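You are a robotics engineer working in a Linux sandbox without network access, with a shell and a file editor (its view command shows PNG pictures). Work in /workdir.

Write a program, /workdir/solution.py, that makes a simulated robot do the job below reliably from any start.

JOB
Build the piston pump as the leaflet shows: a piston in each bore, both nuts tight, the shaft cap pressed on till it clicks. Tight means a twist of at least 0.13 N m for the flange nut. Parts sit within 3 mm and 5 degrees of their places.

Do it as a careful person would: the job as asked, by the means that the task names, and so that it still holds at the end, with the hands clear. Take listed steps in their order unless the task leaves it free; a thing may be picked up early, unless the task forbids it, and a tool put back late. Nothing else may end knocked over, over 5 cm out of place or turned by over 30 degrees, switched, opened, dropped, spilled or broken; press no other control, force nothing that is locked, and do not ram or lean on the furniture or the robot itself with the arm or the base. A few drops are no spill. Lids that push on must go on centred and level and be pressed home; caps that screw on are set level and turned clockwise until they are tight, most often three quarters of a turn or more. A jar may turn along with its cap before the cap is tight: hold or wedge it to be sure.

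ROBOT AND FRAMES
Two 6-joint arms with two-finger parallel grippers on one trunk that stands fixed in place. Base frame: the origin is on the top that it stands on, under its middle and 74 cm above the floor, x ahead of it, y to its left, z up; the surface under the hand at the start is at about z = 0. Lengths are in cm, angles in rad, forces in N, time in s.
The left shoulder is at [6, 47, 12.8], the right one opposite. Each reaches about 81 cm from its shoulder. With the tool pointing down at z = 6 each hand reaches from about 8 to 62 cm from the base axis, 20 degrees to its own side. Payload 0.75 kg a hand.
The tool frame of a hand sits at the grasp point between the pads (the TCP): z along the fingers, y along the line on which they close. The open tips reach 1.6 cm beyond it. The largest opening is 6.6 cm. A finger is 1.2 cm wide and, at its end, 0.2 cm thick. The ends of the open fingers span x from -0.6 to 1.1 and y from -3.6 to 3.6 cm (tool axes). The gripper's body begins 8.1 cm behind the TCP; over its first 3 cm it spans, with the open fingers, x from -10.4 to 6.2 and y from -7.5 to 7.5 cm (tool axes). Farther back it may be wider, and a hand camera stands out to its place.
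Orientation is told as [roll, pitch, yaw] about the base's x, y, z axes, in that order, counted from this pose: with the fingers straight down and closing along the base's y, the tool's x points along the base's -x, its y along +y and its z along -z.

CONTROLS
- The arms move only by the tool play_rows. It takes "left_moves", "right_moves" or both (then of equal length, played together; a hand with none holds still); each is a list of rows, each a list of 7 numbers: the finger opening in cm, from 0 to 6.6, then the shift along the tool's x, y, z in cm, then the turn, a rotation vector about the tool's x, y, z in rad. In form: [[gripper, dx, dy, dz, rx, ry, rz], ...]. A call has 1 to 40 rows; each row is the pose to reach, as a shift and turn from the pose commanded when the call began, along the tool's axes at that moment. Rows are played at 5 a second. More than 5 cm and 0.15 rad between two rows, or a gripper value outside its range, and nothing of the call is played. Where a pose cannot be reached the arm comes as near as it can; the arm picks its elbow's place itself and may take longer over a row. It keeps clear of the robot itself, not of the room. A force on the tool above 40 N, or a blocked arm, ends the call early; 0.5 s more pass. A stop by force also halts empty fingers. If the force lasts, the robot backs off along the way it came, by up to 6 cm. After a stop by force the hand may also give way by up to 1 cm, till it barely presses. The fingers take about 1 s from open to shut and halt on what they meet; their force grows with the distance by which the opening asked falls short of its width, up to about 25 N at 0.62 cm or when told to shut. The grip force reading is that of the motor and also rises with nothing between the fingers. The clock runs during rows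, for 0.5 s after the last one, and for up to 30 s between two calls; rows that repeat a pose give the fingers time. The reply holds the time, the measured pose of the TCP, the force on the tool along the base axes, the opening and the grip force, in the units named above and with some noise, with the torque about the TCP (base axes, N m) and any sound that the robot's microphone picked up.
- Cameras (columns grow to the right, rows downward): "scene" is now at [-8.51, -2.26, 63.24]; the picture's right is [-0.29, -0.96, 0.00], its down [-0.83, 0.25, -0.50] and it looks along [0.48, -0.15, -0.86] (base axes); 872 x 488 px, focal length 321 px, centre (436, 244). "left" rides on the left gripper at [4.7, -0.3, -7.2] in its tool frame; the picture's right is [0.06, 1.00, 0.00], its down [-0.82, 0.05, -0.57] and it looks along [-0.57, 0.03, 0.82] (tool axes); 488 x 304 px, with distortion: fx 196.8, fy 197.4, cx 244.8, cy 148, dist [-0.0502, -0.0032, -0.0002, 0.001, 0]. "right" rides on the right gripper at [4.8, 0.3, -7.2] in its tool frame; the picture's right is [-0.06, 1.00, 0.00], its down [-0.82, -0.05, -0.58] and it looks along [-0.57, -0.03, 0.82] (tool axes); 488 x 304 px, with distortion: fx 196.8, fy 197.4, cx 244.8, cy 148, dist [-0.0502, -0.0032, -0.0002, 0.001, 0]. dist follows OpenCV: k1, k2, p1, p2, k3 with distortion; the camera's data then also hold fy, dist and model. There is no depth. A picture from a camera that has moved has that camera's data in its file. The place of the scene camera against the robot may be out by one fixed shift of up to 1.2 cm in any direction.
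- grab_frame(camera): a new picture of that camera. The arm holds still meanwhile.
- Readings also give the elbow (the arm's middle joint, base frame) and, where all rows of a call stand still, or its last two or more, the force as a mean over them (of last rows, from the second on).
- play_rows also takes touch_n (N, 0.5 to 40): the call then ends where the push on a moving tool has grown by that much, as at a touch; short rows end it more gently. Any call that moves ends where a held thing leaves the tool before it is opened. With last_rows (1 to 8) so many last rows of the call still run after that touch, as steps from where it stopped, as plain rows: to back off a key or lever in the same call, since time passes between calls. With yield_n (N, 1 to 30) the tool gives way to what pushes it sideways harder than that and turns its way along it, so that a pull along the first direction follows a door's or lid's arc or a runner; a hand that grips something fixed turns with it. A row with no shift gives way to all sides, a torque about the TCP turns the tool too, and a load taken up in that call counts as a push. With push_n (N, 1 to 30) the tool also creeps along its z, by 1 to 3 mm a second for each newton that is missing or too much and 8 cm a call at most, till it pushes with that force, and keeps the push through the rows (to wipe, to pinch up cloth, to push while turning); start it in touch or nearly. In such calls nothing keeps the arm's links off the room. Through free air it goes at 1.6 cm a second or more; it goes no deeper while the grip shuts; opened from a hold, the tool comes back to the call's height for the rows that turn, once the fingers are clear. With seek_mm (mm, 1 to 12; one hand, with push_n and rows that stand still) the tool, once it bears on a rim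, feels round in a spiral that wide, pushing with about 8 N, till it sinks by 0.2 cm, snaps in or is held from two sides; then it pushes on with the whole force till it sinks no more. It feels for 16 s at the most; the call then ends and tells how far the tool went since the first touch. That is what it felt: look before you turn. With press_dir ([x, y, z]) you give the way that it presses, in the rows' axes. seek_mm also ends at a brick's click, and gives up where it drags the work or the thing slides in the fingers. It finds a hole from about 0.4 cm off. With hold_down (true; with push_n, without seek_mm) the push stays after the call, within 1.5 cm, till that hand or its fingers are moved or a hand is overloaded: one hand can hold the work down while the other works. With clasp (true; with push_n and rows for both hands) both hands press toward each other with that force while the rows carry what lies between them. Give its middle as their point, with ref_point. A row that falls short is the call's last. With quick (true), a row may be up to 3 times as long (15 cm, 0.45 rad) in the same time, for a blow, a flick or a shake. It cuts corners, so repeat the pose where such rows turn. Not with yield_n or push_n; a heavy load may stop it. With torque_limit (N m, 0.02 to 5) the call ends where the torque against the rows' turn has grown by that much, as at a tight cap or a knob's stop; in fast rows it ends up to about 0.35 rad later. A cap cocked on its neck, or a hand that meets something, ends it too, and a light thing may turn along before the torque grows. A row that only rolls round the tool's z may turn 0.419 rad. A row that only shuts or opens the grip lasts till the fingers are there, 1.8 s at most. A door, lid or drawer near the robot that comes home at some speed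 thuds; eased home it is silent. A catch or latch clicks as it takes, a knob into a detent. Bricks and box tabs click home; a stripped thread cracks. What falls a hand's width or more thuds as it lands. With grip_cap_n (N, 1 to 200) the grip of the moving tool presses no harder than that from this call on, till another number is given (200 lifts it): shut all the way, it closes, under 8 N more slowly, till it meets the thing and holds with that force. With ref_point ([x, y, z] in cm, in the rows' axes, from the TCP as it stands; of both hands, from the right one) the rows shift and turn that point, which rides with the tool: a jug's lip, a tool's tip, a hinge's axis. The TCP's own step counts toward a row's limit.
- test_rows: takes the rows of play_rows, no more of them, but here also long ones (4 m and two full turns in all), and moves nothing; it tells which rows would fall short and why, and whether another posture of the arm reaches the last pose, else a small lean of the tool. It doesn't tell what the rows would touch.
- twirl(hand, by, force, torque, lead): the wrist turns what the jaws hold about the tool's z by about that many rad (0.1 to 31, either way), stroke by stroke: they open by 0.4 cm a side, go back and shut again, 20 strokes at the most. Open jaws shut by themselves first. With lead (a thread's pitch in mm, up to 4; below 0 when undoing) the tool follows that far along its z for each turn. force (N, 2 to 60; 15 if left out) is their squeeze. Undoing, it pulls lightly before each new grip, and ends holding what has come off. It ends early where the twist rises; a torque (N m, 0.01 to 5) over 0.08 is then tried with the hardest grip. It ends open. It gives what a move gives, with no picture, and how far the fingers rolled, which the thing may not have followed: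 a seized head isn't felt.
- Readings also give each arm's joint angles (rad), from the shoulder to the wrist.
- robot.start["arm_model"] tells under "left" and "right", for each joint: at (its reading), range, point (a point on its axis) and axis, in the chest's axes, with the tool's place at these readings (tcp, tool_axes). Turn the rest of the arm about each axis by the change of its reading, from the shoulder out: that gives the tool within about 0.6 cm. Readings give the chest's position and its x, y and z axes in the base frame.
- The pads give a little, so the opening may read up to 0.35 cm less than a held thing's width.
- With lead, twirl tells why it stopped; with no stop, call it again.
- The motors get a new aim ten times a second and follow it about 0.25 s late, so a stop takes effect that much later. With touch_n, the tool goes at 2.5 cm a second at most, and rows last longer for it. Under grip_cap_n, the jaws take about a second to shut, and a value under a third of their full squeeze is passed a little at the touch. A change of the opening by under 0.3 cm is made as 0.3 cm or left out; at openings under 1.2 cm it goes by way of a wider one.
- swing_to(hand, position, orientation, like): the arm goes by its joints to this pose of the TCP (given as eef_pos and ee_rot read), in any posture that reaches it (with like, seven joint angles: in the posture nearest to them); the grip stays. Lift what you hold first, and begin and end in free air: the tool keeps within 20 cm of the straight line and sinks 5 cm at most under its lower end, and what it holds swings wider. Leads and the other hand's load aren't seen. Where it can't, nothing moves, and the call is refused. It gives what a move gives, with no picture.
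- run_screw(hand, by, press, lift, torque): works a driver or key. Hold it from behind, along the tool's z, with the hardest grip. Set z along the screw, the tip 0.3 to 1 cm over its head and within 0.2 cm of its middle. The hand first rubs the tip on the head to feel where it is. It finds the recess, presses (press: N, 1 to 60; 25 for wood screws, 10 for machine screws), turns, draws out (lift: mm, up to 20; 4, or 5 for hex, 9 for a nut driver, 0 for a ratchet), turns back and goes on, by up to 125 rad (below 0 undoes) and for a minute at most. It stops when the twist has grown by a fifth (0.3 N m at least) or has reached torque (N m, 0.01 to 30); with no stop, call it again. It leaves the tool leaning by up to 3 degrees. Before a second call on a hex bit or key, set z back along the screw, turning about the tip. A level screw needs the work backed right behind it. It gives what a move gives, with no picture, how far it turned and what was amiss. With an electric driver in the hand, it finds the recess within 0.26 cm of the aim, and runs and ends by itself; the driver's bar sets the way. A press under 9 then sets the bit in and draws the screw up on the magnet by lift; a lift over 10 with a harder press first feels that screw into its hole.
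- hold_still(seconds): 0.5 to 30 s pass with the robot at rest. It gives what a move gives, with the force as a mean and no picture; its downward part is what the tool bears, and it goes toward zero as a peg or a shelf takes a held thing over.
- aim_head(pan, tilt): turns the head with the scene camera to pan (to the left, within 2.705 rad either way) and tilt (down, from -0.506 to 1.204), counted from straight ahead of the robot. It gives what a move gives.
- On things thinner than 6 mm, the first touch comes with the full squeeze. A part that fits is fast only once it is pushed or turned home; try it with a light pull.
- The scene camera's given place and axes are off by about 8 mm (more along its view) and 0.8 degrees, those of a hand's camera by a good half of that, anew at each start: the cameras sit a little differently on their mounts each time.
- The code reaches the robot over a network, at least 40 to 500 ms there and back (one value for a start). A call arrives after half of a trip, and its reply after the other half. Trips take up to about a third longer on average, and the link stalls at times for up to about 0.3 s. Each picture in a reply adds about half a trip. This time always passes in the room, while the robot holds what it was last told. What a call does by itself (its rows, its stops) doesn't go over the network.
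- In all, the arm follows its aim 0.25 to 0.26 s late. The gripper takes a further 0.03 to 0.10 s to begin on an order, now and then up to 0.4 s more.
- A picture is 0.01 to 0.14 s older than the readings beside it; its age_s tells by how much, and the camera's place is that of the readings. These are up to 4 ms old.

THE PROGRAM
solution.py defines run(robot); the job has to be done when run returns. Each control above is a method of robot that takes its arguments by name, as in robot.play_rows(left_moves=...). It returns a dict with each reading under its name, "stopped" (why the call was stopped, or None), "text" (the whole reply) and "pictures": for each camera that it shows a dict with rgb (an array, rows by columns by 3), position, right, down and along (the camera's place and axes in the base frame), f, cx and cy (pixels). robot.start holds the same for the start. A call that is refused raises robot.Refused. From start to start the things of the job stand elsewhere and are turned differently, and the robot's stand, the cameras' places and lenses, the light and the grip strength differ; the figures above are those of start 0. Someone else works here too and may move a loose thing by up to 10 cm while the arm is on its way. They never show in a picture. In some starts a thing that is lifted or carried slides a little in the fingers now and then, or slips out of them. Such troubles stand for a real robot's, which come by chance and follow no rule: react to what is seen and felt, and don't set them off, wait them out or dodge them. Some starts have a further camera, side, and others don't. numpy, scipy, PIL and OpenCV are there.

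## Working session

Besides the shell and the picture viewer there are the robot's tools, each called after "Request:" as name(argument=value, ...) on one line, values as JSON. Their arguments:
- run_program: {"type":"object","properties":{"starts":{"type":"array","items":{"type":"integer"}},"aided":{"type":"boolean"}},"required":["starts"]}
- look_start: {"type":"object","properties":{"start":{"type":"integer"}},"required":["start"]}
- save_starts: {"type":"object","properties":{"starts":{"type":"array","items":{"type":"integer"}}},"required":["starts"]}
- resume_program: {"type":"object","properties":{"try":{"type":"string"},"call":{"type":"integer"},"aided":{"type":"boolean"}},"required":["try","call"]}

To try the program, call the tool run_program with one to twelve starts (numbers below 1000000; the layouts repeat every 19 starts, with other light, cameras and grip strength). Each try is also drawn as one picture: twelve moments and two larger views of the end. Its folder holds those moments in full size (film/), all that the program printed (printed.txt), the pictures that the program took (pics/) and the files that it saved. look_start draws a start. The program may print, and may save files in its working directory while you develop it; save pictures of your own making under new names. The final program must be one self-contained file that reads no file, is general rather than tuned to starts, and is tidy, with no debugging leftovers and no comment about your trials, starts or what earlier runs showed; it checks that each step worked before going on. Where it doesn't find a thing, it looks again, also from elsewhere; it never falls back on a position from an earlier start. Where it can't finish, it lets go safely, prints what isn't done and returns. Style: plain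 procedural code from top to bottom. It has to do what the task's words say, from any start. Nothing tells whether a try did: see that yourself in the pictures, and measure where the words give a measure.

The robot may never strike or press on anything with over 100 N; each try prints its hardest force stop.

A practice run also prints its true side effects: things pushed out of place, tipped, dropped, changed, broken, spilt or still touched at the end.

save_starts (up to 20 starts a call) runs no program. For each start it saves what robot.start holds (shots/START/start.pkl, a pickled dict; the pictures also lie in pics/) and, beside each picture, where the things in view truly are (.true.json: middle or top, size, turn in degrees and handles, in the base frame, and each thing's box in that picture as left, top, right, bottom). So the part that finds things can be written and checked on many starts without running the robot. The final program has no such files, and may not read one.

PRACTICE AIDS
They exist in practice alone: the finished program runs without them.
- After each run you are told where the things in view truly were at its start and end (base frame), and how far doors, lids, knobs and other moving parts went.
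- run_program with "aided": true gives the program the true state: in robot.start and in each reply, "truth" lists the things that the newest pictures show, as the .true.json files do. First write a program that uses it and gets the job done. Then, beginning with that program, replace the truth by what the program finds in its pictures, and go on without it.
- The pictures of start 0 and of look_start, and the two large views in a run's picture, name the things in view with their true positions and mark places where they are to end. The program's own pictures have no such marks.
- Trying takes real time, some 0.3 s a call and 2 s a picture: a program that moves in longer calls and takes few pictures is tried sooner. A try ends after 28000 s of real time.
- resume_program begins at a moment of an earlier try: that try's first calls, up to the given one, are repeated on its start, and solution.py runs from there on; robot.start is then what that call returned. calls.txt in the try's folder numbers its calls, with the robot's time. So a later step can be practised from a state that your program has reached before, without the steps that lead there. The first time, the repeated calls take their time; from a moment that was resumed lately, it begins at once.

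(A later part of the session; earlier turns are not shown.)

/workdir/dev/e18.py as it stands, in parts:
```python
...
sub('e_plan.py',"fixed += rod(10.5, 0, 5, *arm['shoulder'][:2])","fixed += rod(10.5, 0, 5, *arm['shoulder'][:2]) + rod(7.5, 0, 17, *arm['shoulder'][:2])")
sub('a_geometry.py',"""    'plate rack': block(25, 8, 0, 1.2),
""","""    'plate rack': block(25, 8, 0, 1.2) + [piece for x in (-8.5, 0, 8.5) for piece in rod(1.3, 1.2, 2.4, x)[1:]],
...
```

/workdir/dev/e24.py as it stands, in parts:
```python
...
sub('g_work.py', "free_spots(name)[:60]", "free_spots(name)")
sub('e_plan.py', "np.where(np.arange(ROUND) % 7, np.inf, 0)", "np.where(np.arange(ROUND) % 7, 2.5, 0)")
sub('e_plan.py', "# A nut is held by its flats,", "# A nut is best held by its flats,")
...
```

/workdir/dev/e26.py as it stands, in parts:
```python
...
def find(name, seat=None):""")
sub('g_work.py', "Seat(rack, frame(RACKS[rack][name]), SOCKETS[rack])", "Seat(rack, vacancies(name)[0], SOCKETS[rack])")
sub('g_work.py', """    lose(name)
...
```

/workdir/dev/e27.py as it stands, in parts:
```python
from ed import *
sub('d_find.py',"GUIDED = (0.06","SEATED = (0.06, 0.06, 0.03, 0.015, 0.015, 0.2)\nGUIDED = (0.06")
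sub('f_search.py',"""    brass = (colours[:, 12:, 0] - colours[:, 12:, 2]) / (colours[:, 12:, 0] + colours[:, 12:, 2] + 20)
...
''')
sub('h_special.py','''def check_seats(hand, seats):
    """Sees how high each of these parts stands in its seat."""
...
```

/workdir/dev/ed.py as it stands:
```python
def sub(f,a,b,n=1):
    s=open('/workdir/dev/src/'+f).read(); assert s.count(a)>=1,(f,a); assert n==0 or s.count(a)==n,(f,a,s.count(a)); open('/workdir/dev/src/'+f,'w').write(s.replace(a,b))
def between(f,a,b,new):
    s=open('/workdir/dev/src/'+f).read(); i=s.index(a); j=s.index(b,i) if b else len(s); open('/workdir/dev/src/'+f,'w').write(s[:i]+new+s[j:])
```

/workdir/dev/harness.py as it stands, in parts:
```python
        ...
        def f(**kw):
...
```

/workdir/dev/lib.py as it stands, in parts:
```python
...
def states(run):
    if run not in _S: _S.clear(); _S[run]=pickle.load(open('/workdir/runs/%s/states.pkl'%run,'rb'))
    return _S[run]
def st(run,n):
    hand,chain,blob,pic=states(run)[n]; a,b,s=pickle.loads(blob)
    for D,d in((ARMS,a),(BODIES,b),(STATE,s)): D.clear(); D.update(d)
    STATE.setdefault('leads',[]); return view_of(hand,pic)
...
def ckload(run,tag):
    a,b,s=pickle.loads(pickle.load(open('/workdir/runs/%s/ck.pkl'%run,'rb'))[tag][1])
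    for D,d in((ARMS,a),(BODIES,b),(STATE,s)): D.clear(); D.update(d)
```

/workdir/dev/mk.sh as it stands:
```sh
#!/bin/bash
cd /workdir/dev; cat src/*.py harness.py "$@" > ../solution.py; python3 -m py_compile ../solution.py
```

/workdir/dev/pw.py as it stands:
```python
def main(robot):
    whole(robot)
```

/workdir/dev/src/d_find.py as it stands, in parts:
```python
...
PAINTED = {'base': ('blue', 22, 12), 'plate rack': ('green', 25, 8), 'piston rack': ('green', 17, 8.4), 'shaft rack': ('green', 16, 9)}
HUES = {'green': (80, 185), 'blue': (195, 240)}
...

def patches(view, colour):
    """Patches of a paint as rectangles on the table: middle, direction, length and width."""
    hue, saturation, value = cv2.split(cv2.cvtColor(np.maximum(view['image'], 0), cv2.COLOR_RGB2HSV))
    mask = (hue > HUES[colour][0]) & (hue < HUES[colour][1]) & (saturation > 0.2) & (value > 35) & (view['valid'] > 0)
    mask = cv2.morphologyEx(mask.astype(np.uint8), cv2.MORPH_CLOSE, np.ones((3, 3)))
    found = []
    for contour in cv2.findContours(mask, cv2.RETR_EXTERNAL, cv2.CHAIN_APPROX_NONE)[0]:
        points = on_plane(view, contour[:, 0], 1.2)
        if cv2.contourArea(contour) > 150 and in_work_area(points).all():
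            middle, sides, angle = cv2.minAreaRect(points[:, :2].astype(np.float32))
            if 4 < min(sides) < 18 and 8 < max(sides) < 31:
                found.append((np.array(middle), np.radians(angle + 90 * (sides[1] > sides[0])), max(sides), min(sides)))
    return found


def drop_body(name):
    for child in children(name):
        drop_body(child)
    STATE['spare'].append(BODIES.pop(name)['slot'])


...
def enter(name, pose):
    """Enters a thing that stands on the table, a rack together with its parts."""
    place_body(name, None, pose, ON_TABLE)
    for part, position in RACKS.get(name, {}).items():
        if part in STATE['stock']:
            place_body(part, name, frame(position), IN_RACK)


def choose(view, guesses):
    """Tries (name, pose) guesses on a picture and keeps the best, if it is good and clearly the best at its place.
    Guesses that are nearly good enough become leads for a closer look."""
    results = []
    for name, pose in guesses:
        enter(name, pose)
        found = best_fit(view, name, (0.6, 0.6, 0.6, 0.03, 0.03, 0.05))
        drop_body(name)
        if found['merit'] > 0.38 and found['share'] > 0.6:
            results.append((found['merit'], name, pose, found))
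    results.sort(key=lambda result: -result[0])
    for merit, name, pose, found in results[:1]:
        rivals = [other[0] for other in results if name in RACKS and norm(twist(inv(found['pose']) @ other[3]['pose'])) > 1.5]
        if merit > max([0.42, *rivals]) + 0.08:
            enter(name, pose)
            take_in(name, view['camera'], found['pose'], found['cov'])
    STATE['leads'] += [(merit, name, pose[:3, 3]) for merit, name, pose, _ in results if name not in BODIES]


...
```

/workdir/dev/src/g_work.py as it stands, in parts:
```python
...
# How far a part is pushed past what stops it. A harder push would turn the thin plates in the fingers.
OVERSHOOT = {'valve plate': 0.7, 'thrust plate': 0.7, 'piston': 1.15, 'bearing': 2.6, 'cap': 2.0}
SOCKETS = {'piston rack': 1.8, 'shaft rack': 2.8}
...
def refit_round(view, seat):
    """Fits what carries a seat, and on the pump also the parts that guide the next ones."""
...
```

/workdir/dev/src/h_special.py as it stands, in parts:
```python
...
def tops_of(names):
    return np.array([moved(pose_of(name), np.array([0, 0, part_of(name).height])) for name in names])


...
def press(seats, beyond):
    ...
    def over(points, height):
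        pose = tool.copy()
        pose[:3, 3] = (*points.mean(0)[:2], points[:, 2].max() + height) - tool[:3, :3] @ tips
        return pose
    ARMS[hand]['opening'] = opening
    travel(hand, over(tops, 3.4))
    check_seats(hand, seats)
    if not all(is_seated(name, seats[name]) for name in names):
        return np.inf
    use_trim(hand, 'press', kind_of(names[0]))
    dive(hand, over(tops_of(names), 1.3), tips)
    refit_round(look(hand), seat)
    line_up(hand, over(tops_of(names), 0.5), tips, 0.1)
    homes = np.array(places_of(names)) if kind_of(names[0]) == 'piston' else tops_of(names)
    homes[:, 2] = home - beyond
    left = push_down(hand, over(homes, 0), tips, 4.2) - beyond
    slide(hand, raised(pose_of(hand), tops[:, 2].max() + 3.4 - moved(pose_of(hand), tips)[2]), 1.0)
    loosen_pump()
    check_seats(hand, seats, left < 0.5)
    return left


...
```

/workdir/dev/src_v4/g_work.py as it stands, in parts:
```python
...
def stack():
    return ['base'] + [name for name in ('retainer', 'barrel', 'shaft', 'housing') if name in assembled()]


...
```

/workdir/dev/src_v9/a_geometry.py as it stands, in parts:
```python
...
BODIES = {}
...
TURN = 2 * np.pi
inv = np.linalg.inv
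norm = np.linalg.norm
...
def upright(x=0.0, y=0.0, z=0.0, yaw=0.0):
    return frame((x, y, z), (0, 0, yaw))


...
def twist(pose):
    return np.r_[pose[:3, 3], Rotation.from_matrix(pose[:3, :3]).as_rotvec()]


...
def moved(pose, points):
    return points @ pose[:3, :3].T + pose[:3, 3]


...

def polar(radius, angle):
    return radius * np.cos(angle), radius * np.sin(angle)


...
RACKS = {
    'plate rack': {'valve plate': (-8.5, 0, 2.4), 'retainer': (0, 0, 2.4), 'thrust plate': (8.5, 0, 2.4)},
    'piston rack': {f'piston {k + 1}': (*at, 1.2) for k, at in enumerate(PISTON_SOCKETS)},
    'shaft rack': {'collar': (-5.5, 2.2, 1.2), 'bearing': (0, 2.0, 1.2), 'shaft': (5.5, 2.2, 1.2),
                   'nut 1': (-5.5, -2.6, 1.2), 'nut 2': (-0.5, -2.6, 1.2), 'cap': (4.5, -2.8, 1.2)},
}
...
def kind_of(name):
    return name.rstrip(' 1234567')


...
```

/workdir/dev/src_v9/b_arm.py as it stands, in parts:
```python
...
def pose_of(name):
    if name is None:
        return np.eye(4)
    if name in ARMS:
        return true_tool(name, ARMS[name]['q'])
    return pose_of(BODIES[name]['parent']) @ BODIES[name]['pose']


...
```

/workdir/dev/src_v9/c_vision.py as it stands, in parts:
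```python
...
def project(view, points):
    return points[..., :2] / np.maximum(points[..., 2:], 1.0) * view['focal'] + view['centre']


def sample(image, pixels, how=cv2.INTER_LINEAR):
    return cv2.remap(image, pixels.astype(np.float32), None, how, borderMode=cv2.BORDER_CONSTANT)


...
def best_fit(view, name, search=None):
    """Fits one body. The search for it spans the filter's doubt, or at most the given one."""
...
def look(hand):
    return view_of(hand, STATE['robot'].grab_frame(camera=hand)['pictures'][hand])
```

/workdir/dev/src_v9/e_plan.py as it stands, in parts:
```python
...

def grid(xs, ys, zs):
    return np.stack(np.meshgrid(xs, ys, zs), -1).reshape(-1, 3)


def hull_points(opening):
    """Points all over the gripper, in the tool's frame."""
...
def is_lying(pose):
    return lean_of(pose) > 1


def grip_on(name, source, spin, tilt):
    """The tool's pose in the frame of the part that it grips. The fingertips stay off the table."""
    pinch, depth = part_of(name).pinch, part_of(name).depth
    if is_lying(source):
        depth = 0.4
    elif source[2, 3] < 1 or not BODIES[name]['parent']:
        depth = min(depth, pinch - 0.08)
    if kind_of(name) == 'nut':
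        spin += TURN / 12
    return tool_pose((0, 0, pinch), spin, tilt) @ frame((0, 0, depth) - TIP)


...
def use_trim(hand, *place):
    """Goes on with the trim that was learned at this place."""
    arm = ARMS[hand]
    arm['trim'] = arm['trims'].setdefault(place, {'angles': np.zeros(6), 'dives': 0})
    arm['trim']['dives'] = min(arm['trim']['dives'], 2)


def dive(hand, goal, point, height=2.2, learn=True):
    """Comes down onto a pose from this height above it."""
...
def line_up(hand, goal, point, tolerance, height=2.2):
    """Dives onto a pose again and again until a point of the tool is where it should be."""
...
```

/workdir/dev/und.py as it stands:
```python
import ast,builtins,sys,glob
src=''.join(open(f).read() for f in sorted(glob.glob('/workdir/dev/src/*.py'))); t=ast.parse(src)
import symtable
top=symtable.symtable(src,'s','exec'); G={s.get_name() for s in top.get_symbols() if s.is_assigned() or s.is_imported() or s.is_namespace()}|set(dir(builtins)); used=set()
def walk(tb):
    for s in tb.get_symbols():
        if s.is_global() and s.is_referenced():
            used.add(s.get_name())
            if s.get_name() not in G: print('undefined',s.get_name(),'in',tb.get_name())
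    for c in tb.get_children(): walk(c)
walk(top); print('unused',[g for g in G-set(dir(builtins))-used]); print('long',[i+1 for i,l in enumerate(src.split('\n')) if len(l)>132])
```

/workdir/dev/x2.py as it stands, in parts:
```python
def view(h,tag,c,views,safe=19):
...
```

```bash
cd /workdir/dev; cat > e28.py <<'P'
from ed import *
sub('h_special.py',"""    use_trim(hand, 'press', kind_of(names[0]))
    dive(hand, over(tops_of(names), 1.3), tips)
    refit_round(look(hand), seat)
    line_up(hand, over(tops_of(names), 0.5), tips, 0.1)
""","""    use_trim(hand, 'press', kind_of(names[0]))
    doubt = max(0, tops[:, 2].max() - tops_of(names)[:, 2].max())
    dive(hand, over(tops_of(names), doubt + 1.3), tips)
    refit_round(look(hand), seat)
    line_up(hand, over(tops_of(names), doubt + 0.5), tips, 0.1)
""")
P
PYTHONPATH=. python3 e28.py; ./tr.sh 060_start20 805 828 'base|barrel|housing|ev|left|right|LOSE|shaft'; echo; a=$(grep -m1 -n "STEP.*nuts" ../runs/060_start24/trace.txt | cut -d: -f1); tail -n +$a ../runs/060_start24/trace.txt | grep -v "^ *S \|fit \|dive" | cut -c1-150 | head -90
```

```text
 S 806 [28.82 12.17 7.56] q6 1.154 [ 6 -19 7 11 -9 13] 0.06 [-0.7, -2.0, 0.1] 1.64 1337.2
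 S 808 [28.82 12.17 7.52] q6 1.148 [ 8 -18 6 7 -7 20] 0.02 [0.2, -1.6, 2.7] 1.64 1341.1
 S 810 [28.84 12.18 7.54] q6 1.158 [ 7 -18 7 9 -9 10] 0.01 [-1.2, -3.5, 2.0] 1.64 1345.2
 S 812 [28.83 12.11 7.51] q6 1.155 [ 8 -18 8 11 -8 13] 0.04 [-3.5, -2.3, 0.4] 1.64 1349.0
 S 814 [28.76 11.98 7.49] q6 1.154 [ 12 -19 9 13 -6 16] 0.0 [-3.8, -2.4, 0.2] 1.64 1352.7
 S 816 [28.88 12.24 7.45] q6 1.159 [ 10 -16 6 8 -6 14] 0.01 [-1.2, -3.8, 0.7] 1.64 1356.6
 S 818 [28.86 12.25 7.45] q6 1.156 [ 10 -15 6 10 -7 17] 0.03 [-1.1, -3.5, 4.7] 1.64 1362.3
!! STOPPED 820 stopped in row 3 (left hand): the force on the tool passed its limit at 40 N (the readings
 S 820 [28.83 12.17 7.49] q6 0.163 [0 0 0 0 0 0] -0.02 [-1.7, 1.0, 0.3] 1.64 1365.5
 S 821 [28.83 12.17 7.49] q6 0.180 [-1 -1 1 1 -2 13] 0.1 [-1.5, 1.2, -0.2] 1.64 1366.5
 S 822 [28.83 12.17 7.49] q6 0.209 [ 0 0 0 1 0 14] 0.04 [0.2, 0.3, 0.8] 1.64 1367.5
 S 823 [28.83 12.18 7.49] q6 0.243 [-1 1 -1 2 1 10] 0.04 [1.4, -2.9, 3.1] 1.6 1368.5
 S 824 [28.83 12.18 7.49] q6 0.269 [ 0 0 0 1 0 14] 0.02 [0.8, -0.9, -0.3] 1.6 1369.4
 S 825 [28.83 12.17 7.49] q6 0.300 [-1 -1 1 1 -1 13] 0.02 [0.0, -0.4, 1.2] 1.6 1370.4
 grip 826 2.8 -> width 2.81 force 0.0
 slide 827 [28.99 12.07 11.6 ]
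 look 828 left
 fit nut 2 0.58/1.00 [ 0.05 0.03 0.04 0.01 0.01 -0.01]
 fit nut 2 0.62/1.00 [ 0.08 0.03 0.16 0.03 0.03 -0.01]
 nut [-6.81 -0.05 5.41 0.01 -0.01 -2.28]
 TIGHT False

STEP 14 nuts
TAKE nut 1 right tilt 0.15 [ 21.18 -13.75   1.16]
  travel 567 right [ 21.21 -13.55  14.17] miss [-0.02 -0.13 -0.05] t 955.8
  look 568 right
  look 570 right
  grip 572 0 -> width 1.63 force 24.1
    slide 573 [ 21.13 -13.67   7.17]
  look 574 right
  hold True [-0.4  -0.02 -2.03  0.12  0.04  2.61]
PUT nut 1 base [ 6.8  0.   5.2  0.   0.  -0.6]
  travel 575 right [28.32 -1.49 12.09] miss [-0.14  0.04 -0.26] t 967.7
  look 576 right
  hold True [-0.41 -0.02 -2.02  0.11  0.04  2.62]
  look 578 right
  hold True [-0.4  -0.02 -2.03  0.11  0.04  2.62]
    lower 584 [28.34 -1.47  8.28] lag [ 0.4 -0.   1.1] [0.4, 1.2, 12.8]
    lower 585 [28.34 -1.47  8.28] lag [ 0.8 -0.   3.7] [1.3, -0.1, 16.3]
    lower 586 [28.34 -1.47  8.27] lag [ 0.8 -0.   6.2] [-0.3, -3.0, 17.2]
    lower 587 [28.33 -1.47  8.26] lag [0.9 0.  8.7] [-1.9, -4.0, 18.7]
  pushed 587 left 0.09 [0.6 0.  0.9]
  look 588 right
  hold True [-0.4  -0.03 -2.03  0.07  0.04  2.61]
  grip 589 2.8 -> width 2.83 force 0.1
    slide 590 [28.19 -1.67 11.67]
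  rests nut 1 [ 0.  -0.   0.9 -0.   0.  -0. ]
  travel 591 right [28.31 -1.83 12.16] miss [-0.09  0.14 -0.1 ] t 991.0
  look 592 right
  nut [ 6.85 -0.02  6.22  0.02  0.03 -0.62]
  grip 595 0 -> width 1.62 force 24.3
STOPPED 669 stopped in row 8 (right hand): the torque grew by the amount asked; the commanded pose is 
  grip 673 2.8 -> width 2.85 force 0.1
    slide 674 [28.49 -1.63 11.91]
  look 675 right
  nut [ 6.88 -0.01  5.36  0.01 -0.    0.36]
  TIGHT True
TAKE nut 2 left tilt 0.60 [ 18.01 -17.62   1.17]
  travel 677 right [ 32. -47.  36.] miss [0.03 0.   0.04] t 1162.3
  travel 678 left [ 18.62 -13.91  14.05] miss [-0.06 -0.09 -0.05] t 1168.4
  look 679 left
  travel 680 left [ 18.07 -17.3    7.43] miss [-0.12  0.03 -0.3 ] t 1170.3
  look 682 left
  grip 684 0 -> width 2.05 force 24.3
!! MISHAP nut 2 ['install', 'carry', 'take'] [ 18.02 -17.62   1.2 ]
== checkpoint mishap684 call 684 t 1175.8 cpu 80
  grip 685 3.25 -> width 3.23 force 0.2
    slide 686 [ 17.81 -17.43   7.13]
  LOOK AT [ 18.02 -17.62   0.  ] 24 0
  travel 688 left [32. 47. 36.] miss [-0.55 -0.25  0.4 ] t 1186.4
  travel 689 right [ 14.61 -25.95  24.  ] miss [ 0.05 -0.07 -0.14] t 1189.8
  look 690 right
  LOOK AT [ 18.43 -17.23   0.88] 8 0
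  travel 691 right [ 17.27 -20.     8.88] miss [-0.11 -0.01 -0.03] t 1193.9
  look 692 right
  LOOK AT [ 18.43 -17.23   0.88] 8 0.9
  travel 693 right [ 19.88 -19.85   8.88] miss [0.01 0.08 0.06] t 1199.6
  look 694 right
!! FOUND nut 2 None [ 18.24 -17.68   1.1   -0.    -0.     0.76]
TAKE nut 2 left tilt 0.60 [ 18.24 -17.68   1.1 ]
  travel 695 right [ 32. -47.  36.] miss [ 0.08 -0.06  0.1 ] t 1206.8
  travel 696 left [ 19.33 -14.04  14.05] miss [-0.   -0.13 -0.27] t 1212.9
  look 697 left
  travel 698 left [ 18.35 -17.46   7.38] miss [ 0.    0.05 -0.49] t 1214.6
  look 700 left
  grip 702 0 -> width 1.62 force 23.7
    slide 703 [ 18.35 -17.35   7.01]
  look 704 left
  hold True [-0.23 -0.02 -2.07  0.78  0.21  2.46]
PUT nut 2 base [-6.8   0.    5.2  -0.   -0.   -3.14]
  travel 705 left [27.91 12.71 11.84] miss [ 0.02  0.09 -0.04] t 1228.8
  look 706 left
  hold True [-0.22 -0.02 -2.09  0.77  0.22  2.45]
  look 708 left
  hold True [-0.22 -0.02 -2.08  0.77  0.23  2.45]
    lower 717 [27.84 12.66  8.87] lag [ 0.7 -0.7  7.9] [-5.8, 13.2, 19.2]
!! STOPPED 718 stopped in row 5 (left hand): the force on the tool passed its limit at 46 N (the readings
    lower 718 [27.9  12.68  8.9 ] lag [ 1.  -0.2 12.3] [-2.8, 4.6, 4.7]
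  pushed 718 left 0.97 [ 1.  -0.3  9.7]
  look 719 left
  hold True [-0.27 -0.02 -2.04  0.88  0.26  2.42]
    slide 720 [28.06 12.59 10.39]
  look 722 left
  hold True [-0.29 -0.02 -2.03  0.88  0.26  2.42]
    lower 728 [27.64 12.91  7.99] lag [-0.8 -0.8  1.4] [-9.6, 14.7, 15.2]
    lower 729 [27.65 12.91  7.99] lag [-1.3 -1.3  4.2] [-17.6, 23.4, 15.0]
    lower 730 [27.63 12.91  7.96] lag [-1.2 -1.5  6.9] [-15.7, 23.1, 27.7]
!! STOPPED 731 stopped in row 4 (left hand): the force on the tool passed its limit at 43 N (the readings
    lower 731 [27.65 12.93  7.99] lag [-1.3 -1.2  9.9] [-1.8, 4.5, 5.1]
  pushed 731 left 0.15 [-0.7 -0.7  1.5]
  look 732 left
  hold True [-0.31 -0.02 -2.01  0.9   0.27  2.42]
```

```bash
cd /workdir/dev; cat > e29.py <<'P'
from ed import *
sub('e_plan.py',"""        spin += TURN / 12
""","""        spin, pinch = spin + TURN / 12, pinch + 0.3 * tilt * (not is_lying(source))
""")
sub('g_work.py',"'bearing': 2.6, 'cap': 2.0}","'bearing': 2.6, 'nut': 0.8, 'cap': 2.0}")
P
PYTHONPATH=. python3 e29.py; cat s4.py; (python3 s4.py 060_start19 060_start20 060_start24 & python3 s4.py 060_start22 060_start25 060_start26; wait) 2>&1 | cut -c1-260
```

```text
from lib import *
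for run in sys.argv[1:]:
    L=pickle.load(open('/workdir/runs/%s/log.pkl'%run,'rb')); reset(L[0][2]); k=0
    for m,kw,r in L[1:32]:
        if isinstance(r,str): continue
        if m=='grab_frame':
            survey(view_of(kw['camera'],r['pictures'][kw['camera']])); k+=1
            if k==12: break
        else: note(r)
    print(run,[(n[:5],*np.round(twist(pose_of(n))[[0,1,5]],1).tolist()) for n in LANDMARKS if n in BODIES and n in RACKS],
      [(n,[(round(float(m),2),*p[:2].round().tolist()) for m,q,p in sorted(STATE['leads'],key=lambda l:-l[0]) if q==n][:2]) for n in LANDMARKS if n not in BODIES])
060_start22 [('plate', 42.2, 14.8, -1.6), ('pisto', 15.8, 21.0, -2.0)] [('shaft rack', [(0.3, 39.0, 12.0), (0.3, 41.0, 15.0)])]
060_start25 [('plate', 27.9, -36.2, 1.7), ('shaft', 64.7, 20.0, 1.8)] [('piston rack', [(0.5, 55.0, -41.0), (0.5, 54.0, -42.0)])]
060_start26 [('plate', 41.3, 13.5, -1.1), ('pisto', 9.2, 18.1, -1.6), ('shaft', 10.5, -25.6, -2.1)] []
060_start19 [('plate', 39.9, 24.4, -1.7), ('pisto', 4.0, 20.3, -1.8), ('shaft', 15.9, -26.2, -1.6)] []
060_start20 [('shaft', 21.6, -28.3, -2.2)] [('plate rack', [(0.54, 45.0, 24.0), (0.54, 45.0, 28.0)]), ('piston rack', [(0.79, 11.0, 24.0), (0.77, 11.0, 22.0)])]
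060_start24 [('plate', 43.7, 22.8, -1.4), ('shaft', 19.6, -19.8, -2.3)] [('piston rack', [(0.76, 10.0, 26.0), (0.75, 10.0, 24.0)])]
```

```bash
cd /workdir/dev; cat > g5.py <<'P'
from lib import *
for run in sys.argv[1:]:
    ckload(run,'s3'); true={n:pose_of(n) for n in RACKS if n in BODIES}
    out=[]
    for n in sorted(states(run)):
        if n>60: break
        v=st(run,n)
        if not any('survey' in str(c) or 'look_round' in str(c) for c in states(run)[run and n][1]): continue
        for name in ('piston rack',):
            if name in BODIES: drop_body(name)
            r=[]
            for flip,shift in ((0,0),(np.pi,0),(np.pi,2),(np.pi,-2),(0,2),(0,-2)):
                enter(name,true[name]@upright(yaw=flip)@upright(shift)); f=best_fit(v,name,(0.6,0.6,0.6,0.03,0.03,0.05)); drop_body(name)
                if 'pose' in f and f['share']>0.6: r.append((f['merit'],norm(twist(inv(true[name])@pose_of(v['camera'])@f['pose'])),f['count']))
            if r and r[0][0]>0.4: out.append('%d: %.2f vs %.2f n%d'%(n,r[0][0],max([m for m,d,c in r if d>2.5],default=0),r[0][2]))
    print(run,' | '.join(out))
P
(python3 g5.py 060_start20 060_start24 060_start25 & python3 g5.py  060_start26 060_start27 060_start37; wait) 2>&1 | cut -c1-260
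```

```text
060_start20 8: 0.73 vs 0.71 n497 | 10: 0.77 vs 0.72 n506 | 23: 0.42 vs 0.38 n691
060_start24 8: 0.74 vs 0.73 n421 | 10: 0.80 vs 0.76 n421 | 23: 0.46 vs 0.41 n694
060_start25 21: 0.52 vs 0.46 n486 | 29: 0.61 vs 0.61 n492 | 32: 0.63 vs 0.61 n600 | 34: 0.62 vs 0.54 n623
060_start26 8: 0.67 vs 0.63 n582 | 10: 0.74 vs 0.65 n543 | 23: 0.46 vs 0.43 n702 | 25: 0.46 vs 0.40 n678
060_start27 8: 0.71 vs 0.67 n342 | 10: 0.84 vs 0.81 n375 | 23: 0.46 vs 0.40 n704 | 32: 0.40 vs 0.39 n540 | 35: 0.63 vs 0.56 n641 | 41: 0.70 vs 0.63 n560
060_start37 8: 0.47 vs 0.42 n677 | 12: 0.50 vs 0.46 n672 | 14: 0.51 vs 0.47 n658 | 21: 0.47 vs 0.42 n682 | 25: 0.56 vs 0.51 n652 | 27: 0.56 vs 0.49 n648 | 32: 0.60 vs 0.51 n644 | 37: 0.50 vs 0.44 n692
```

```bash
cd /workdir/dev; cat > e30.py <<'P'
from ed import *
between('d_find.py',"def patches(","    found = []\n    for contour",'''def painted(view, colour):
    hue, saturation, value = cv2.split(cv2.cvtColor(np.maximum(view['image'], 0), cv2.COLOR_RGB2HSV))
    mask = (hue > HUES[colour][0]) & (hue < HUES[colour][1]) & (saturation > 0.2) & (value > 35) & (view['valid'] > 0)
    return mask.astype(np.uint8)


def ends_painted(view, name, pose):
    """From -1 to 1: whether a rack's paint reaches to its ends and no farther. By their edges alone, the sockets of a
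    rack that is turned round and shifted can fit nearly as well."""
    colour, length, width = PAINTED[name]
    mask, across = painted(view, colour).astype(np.float32), np.linspace(-0.4, 0.4, 7) * width
    inside, outside = (moved(pose, grid(np.array([-1, 1]) * (length / 2 + beyond), across, (z,))) for beyond, z in ((-0.6, 1.2), (0.8, 0)))
    return sample(mask, project(view, inside)[None]).mean() - sample(mask, project(view, outside)[None]).mean()


def patches(view, colour):
    """Patches of a paint as rectangles on the table: middle, direction, length and width."""
    mask = cv2.morphologyEx(painted(view, colour), cv2.MORPH_CLOSE, np.ones((3, 3)))
''')
sub('d_find.py',"""            results.append((found['merit'], name, pose, found))
    results.sort(key=lambda result: -result[0])
    for merit, name, pose, found in results[:1]:
""","""            bonus = 0.2 * ends_painted(view, name, found['pose']) if name in RACKS else 0
            results.append((found['merit'] + bonus, name, pose, found))
    results.sort(key=lambda result: -result[0])
    for rank, name, pose, found in results[:1]:
""")
sub('d_find.py',"if merit > max([0.42, *rivals]) + 0.08:","if found['merit'] > 0.5 and rank > max(rivals, default=0) + 0.08:")
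sub('d_find.py',"[(merit, name, pose[:3, 3]) for merit, name, pose, _ in results","[(rank, name, pose[:3, 3]) for rank, name, pose, _ in results")
sub('e_plan.py','''def grid(xs, ys, zs):
    return np.stack(np.meshgrid(xs, ys, zs), -1).reshape(-1, 3)


''','')
sub('a_geometry.py',"def polar(",'''def grid(xs, ys, zs):
    return np.stack(np.meshgrid(xs, ys, zs), -1).reshape(-1, 3)


def polar(''')
P
PYTHONPATH=. python3 e30.py; sed -i "s/r.append((f\['merit'\],/r.append((f['merit']+0.2*ends_painted(v,name,f['pose']),/; s/r\[0\]\[0\]>0.4/r[0][0]>0.55/" g5.py
(python3 g5.py 060_start20 060_start24 060_start25 & python3 g5.py  060_start26 060_start27 060_start37; wait) 2>&1 | cut -c1-260;  (python3 s4.py 060_start19 060_start20 060_start24 060_start27 & python3 s4.py 060_start22 060_start25 060_start26 060_start37; wait) 2>&1 | cut -c1-260
```

```text
060_start20 8: 0.84 vs 0.71 n497 | 10: 0.94 vs 0.72 n506
060_start24 8: 0.83 vs 0.73 n421 | 10: 0.87 vs 0.76 n421 | 23: 0.56 vs 0.42 n694
060_start25 21: 0.62 vs 0.47 n486 | 29: 0.70 vs 0.61 n492 | 32: 0.77 vs 0.59 n600 | 34: 0.81 vs 0.52 n623
060_start26 8: 0.81 vs 0.62 n582 | 10: 0.91 vs 0.64 n543 | 23: 0.56 vs 0.43 n702 | 25: 0.59 vs 0.38 n678
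060_start27 8: 0.79 vs 0.67 n342 | 10: 0.93 vs 0.83 n375 | 35: 0.78 vs 0.56 n641 | 41: 0.88 vs 0.63 n560
060_start37 8: 0.57 vs 0.42 n677 | 12: 0.62 vs 0.44 n672 | 14: 0.65 vs 0.47 n658 | 21: 0.67 vs 0.39 n682 | 25: 0.75 vs 0.49 n652 | 27: 0.74 vs 0.48 n648 | 32: 0.80 vs 0.48 n644 | 37: 0.60 vs 0.45 n692
060_start22 [('plate', 42.2, 14.8, -1.6), ('pisto', 15.8, 21.0, -2.0)] [('shaft rack', [(0.3, 39.0, 12.0), (0.3, 41.0, 15.0)])]
060_start25 [('plate', 28.0, -36.3, 1.7), ('pisto', 52.3, -37.8, 1.0), ('shaft', 64.7, 20.0, 1.8)] []
060_start26 [('plate', 41.3, 13.6, -1.1), ('pisto', 9.2, 18.2, -1.6), ('shaft', 10.5, -25.6, -2.1)] []
060_start37 [('plate', 29.0, -26.0, 2.0), ('pisto', 38.9, -4.1, 2.7)] [('shaft rack', [(0.3, 33.0, -2.0), (0.3, 28.0, -28.0)]), ('barrel', [(0.41, 27.0, 13.0), (0.41, 27.0, 13.0)])]
060_start19 [('plate', 39.9, 24.3, -1.7), ('pisto', 3.9, 20.6, -1.8), ('shaft', 15.4, -26.0, -1.6)] []
060_start20 [('pisto', 11.0, 21.9, -1.4), ('shaft', 21.6, -28.3, -2.2)] [('plate rack', [(0.64, 45.0, 24.0), (0.63, 45.0, 28.0)])]
060_start24 [('plate', 43.8, 23.1, -1.4), ('pisto', 9.6, 23.3, -1.8), ('shaft', 19.9, -19.6, -2.3)] []
060_start27 [('plate', 42.7, 24.3, -1.7)] [('piston rack', [(0.3, 45.0, 27.0), (0.3, 43.0, 24.0)]), ('shaft rack', [(0.3, 45.0, 27.0), (0.3, 43.0, 24.0)])]
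```

```bash
cd /workdir/dev; python3 und.py; ./mk.sh pw.py; cp -r src src_v10
```

```text
unused ['run', 'fit_pistons']
long [796, 826, 1408, 1543, 1753, 1907]
```

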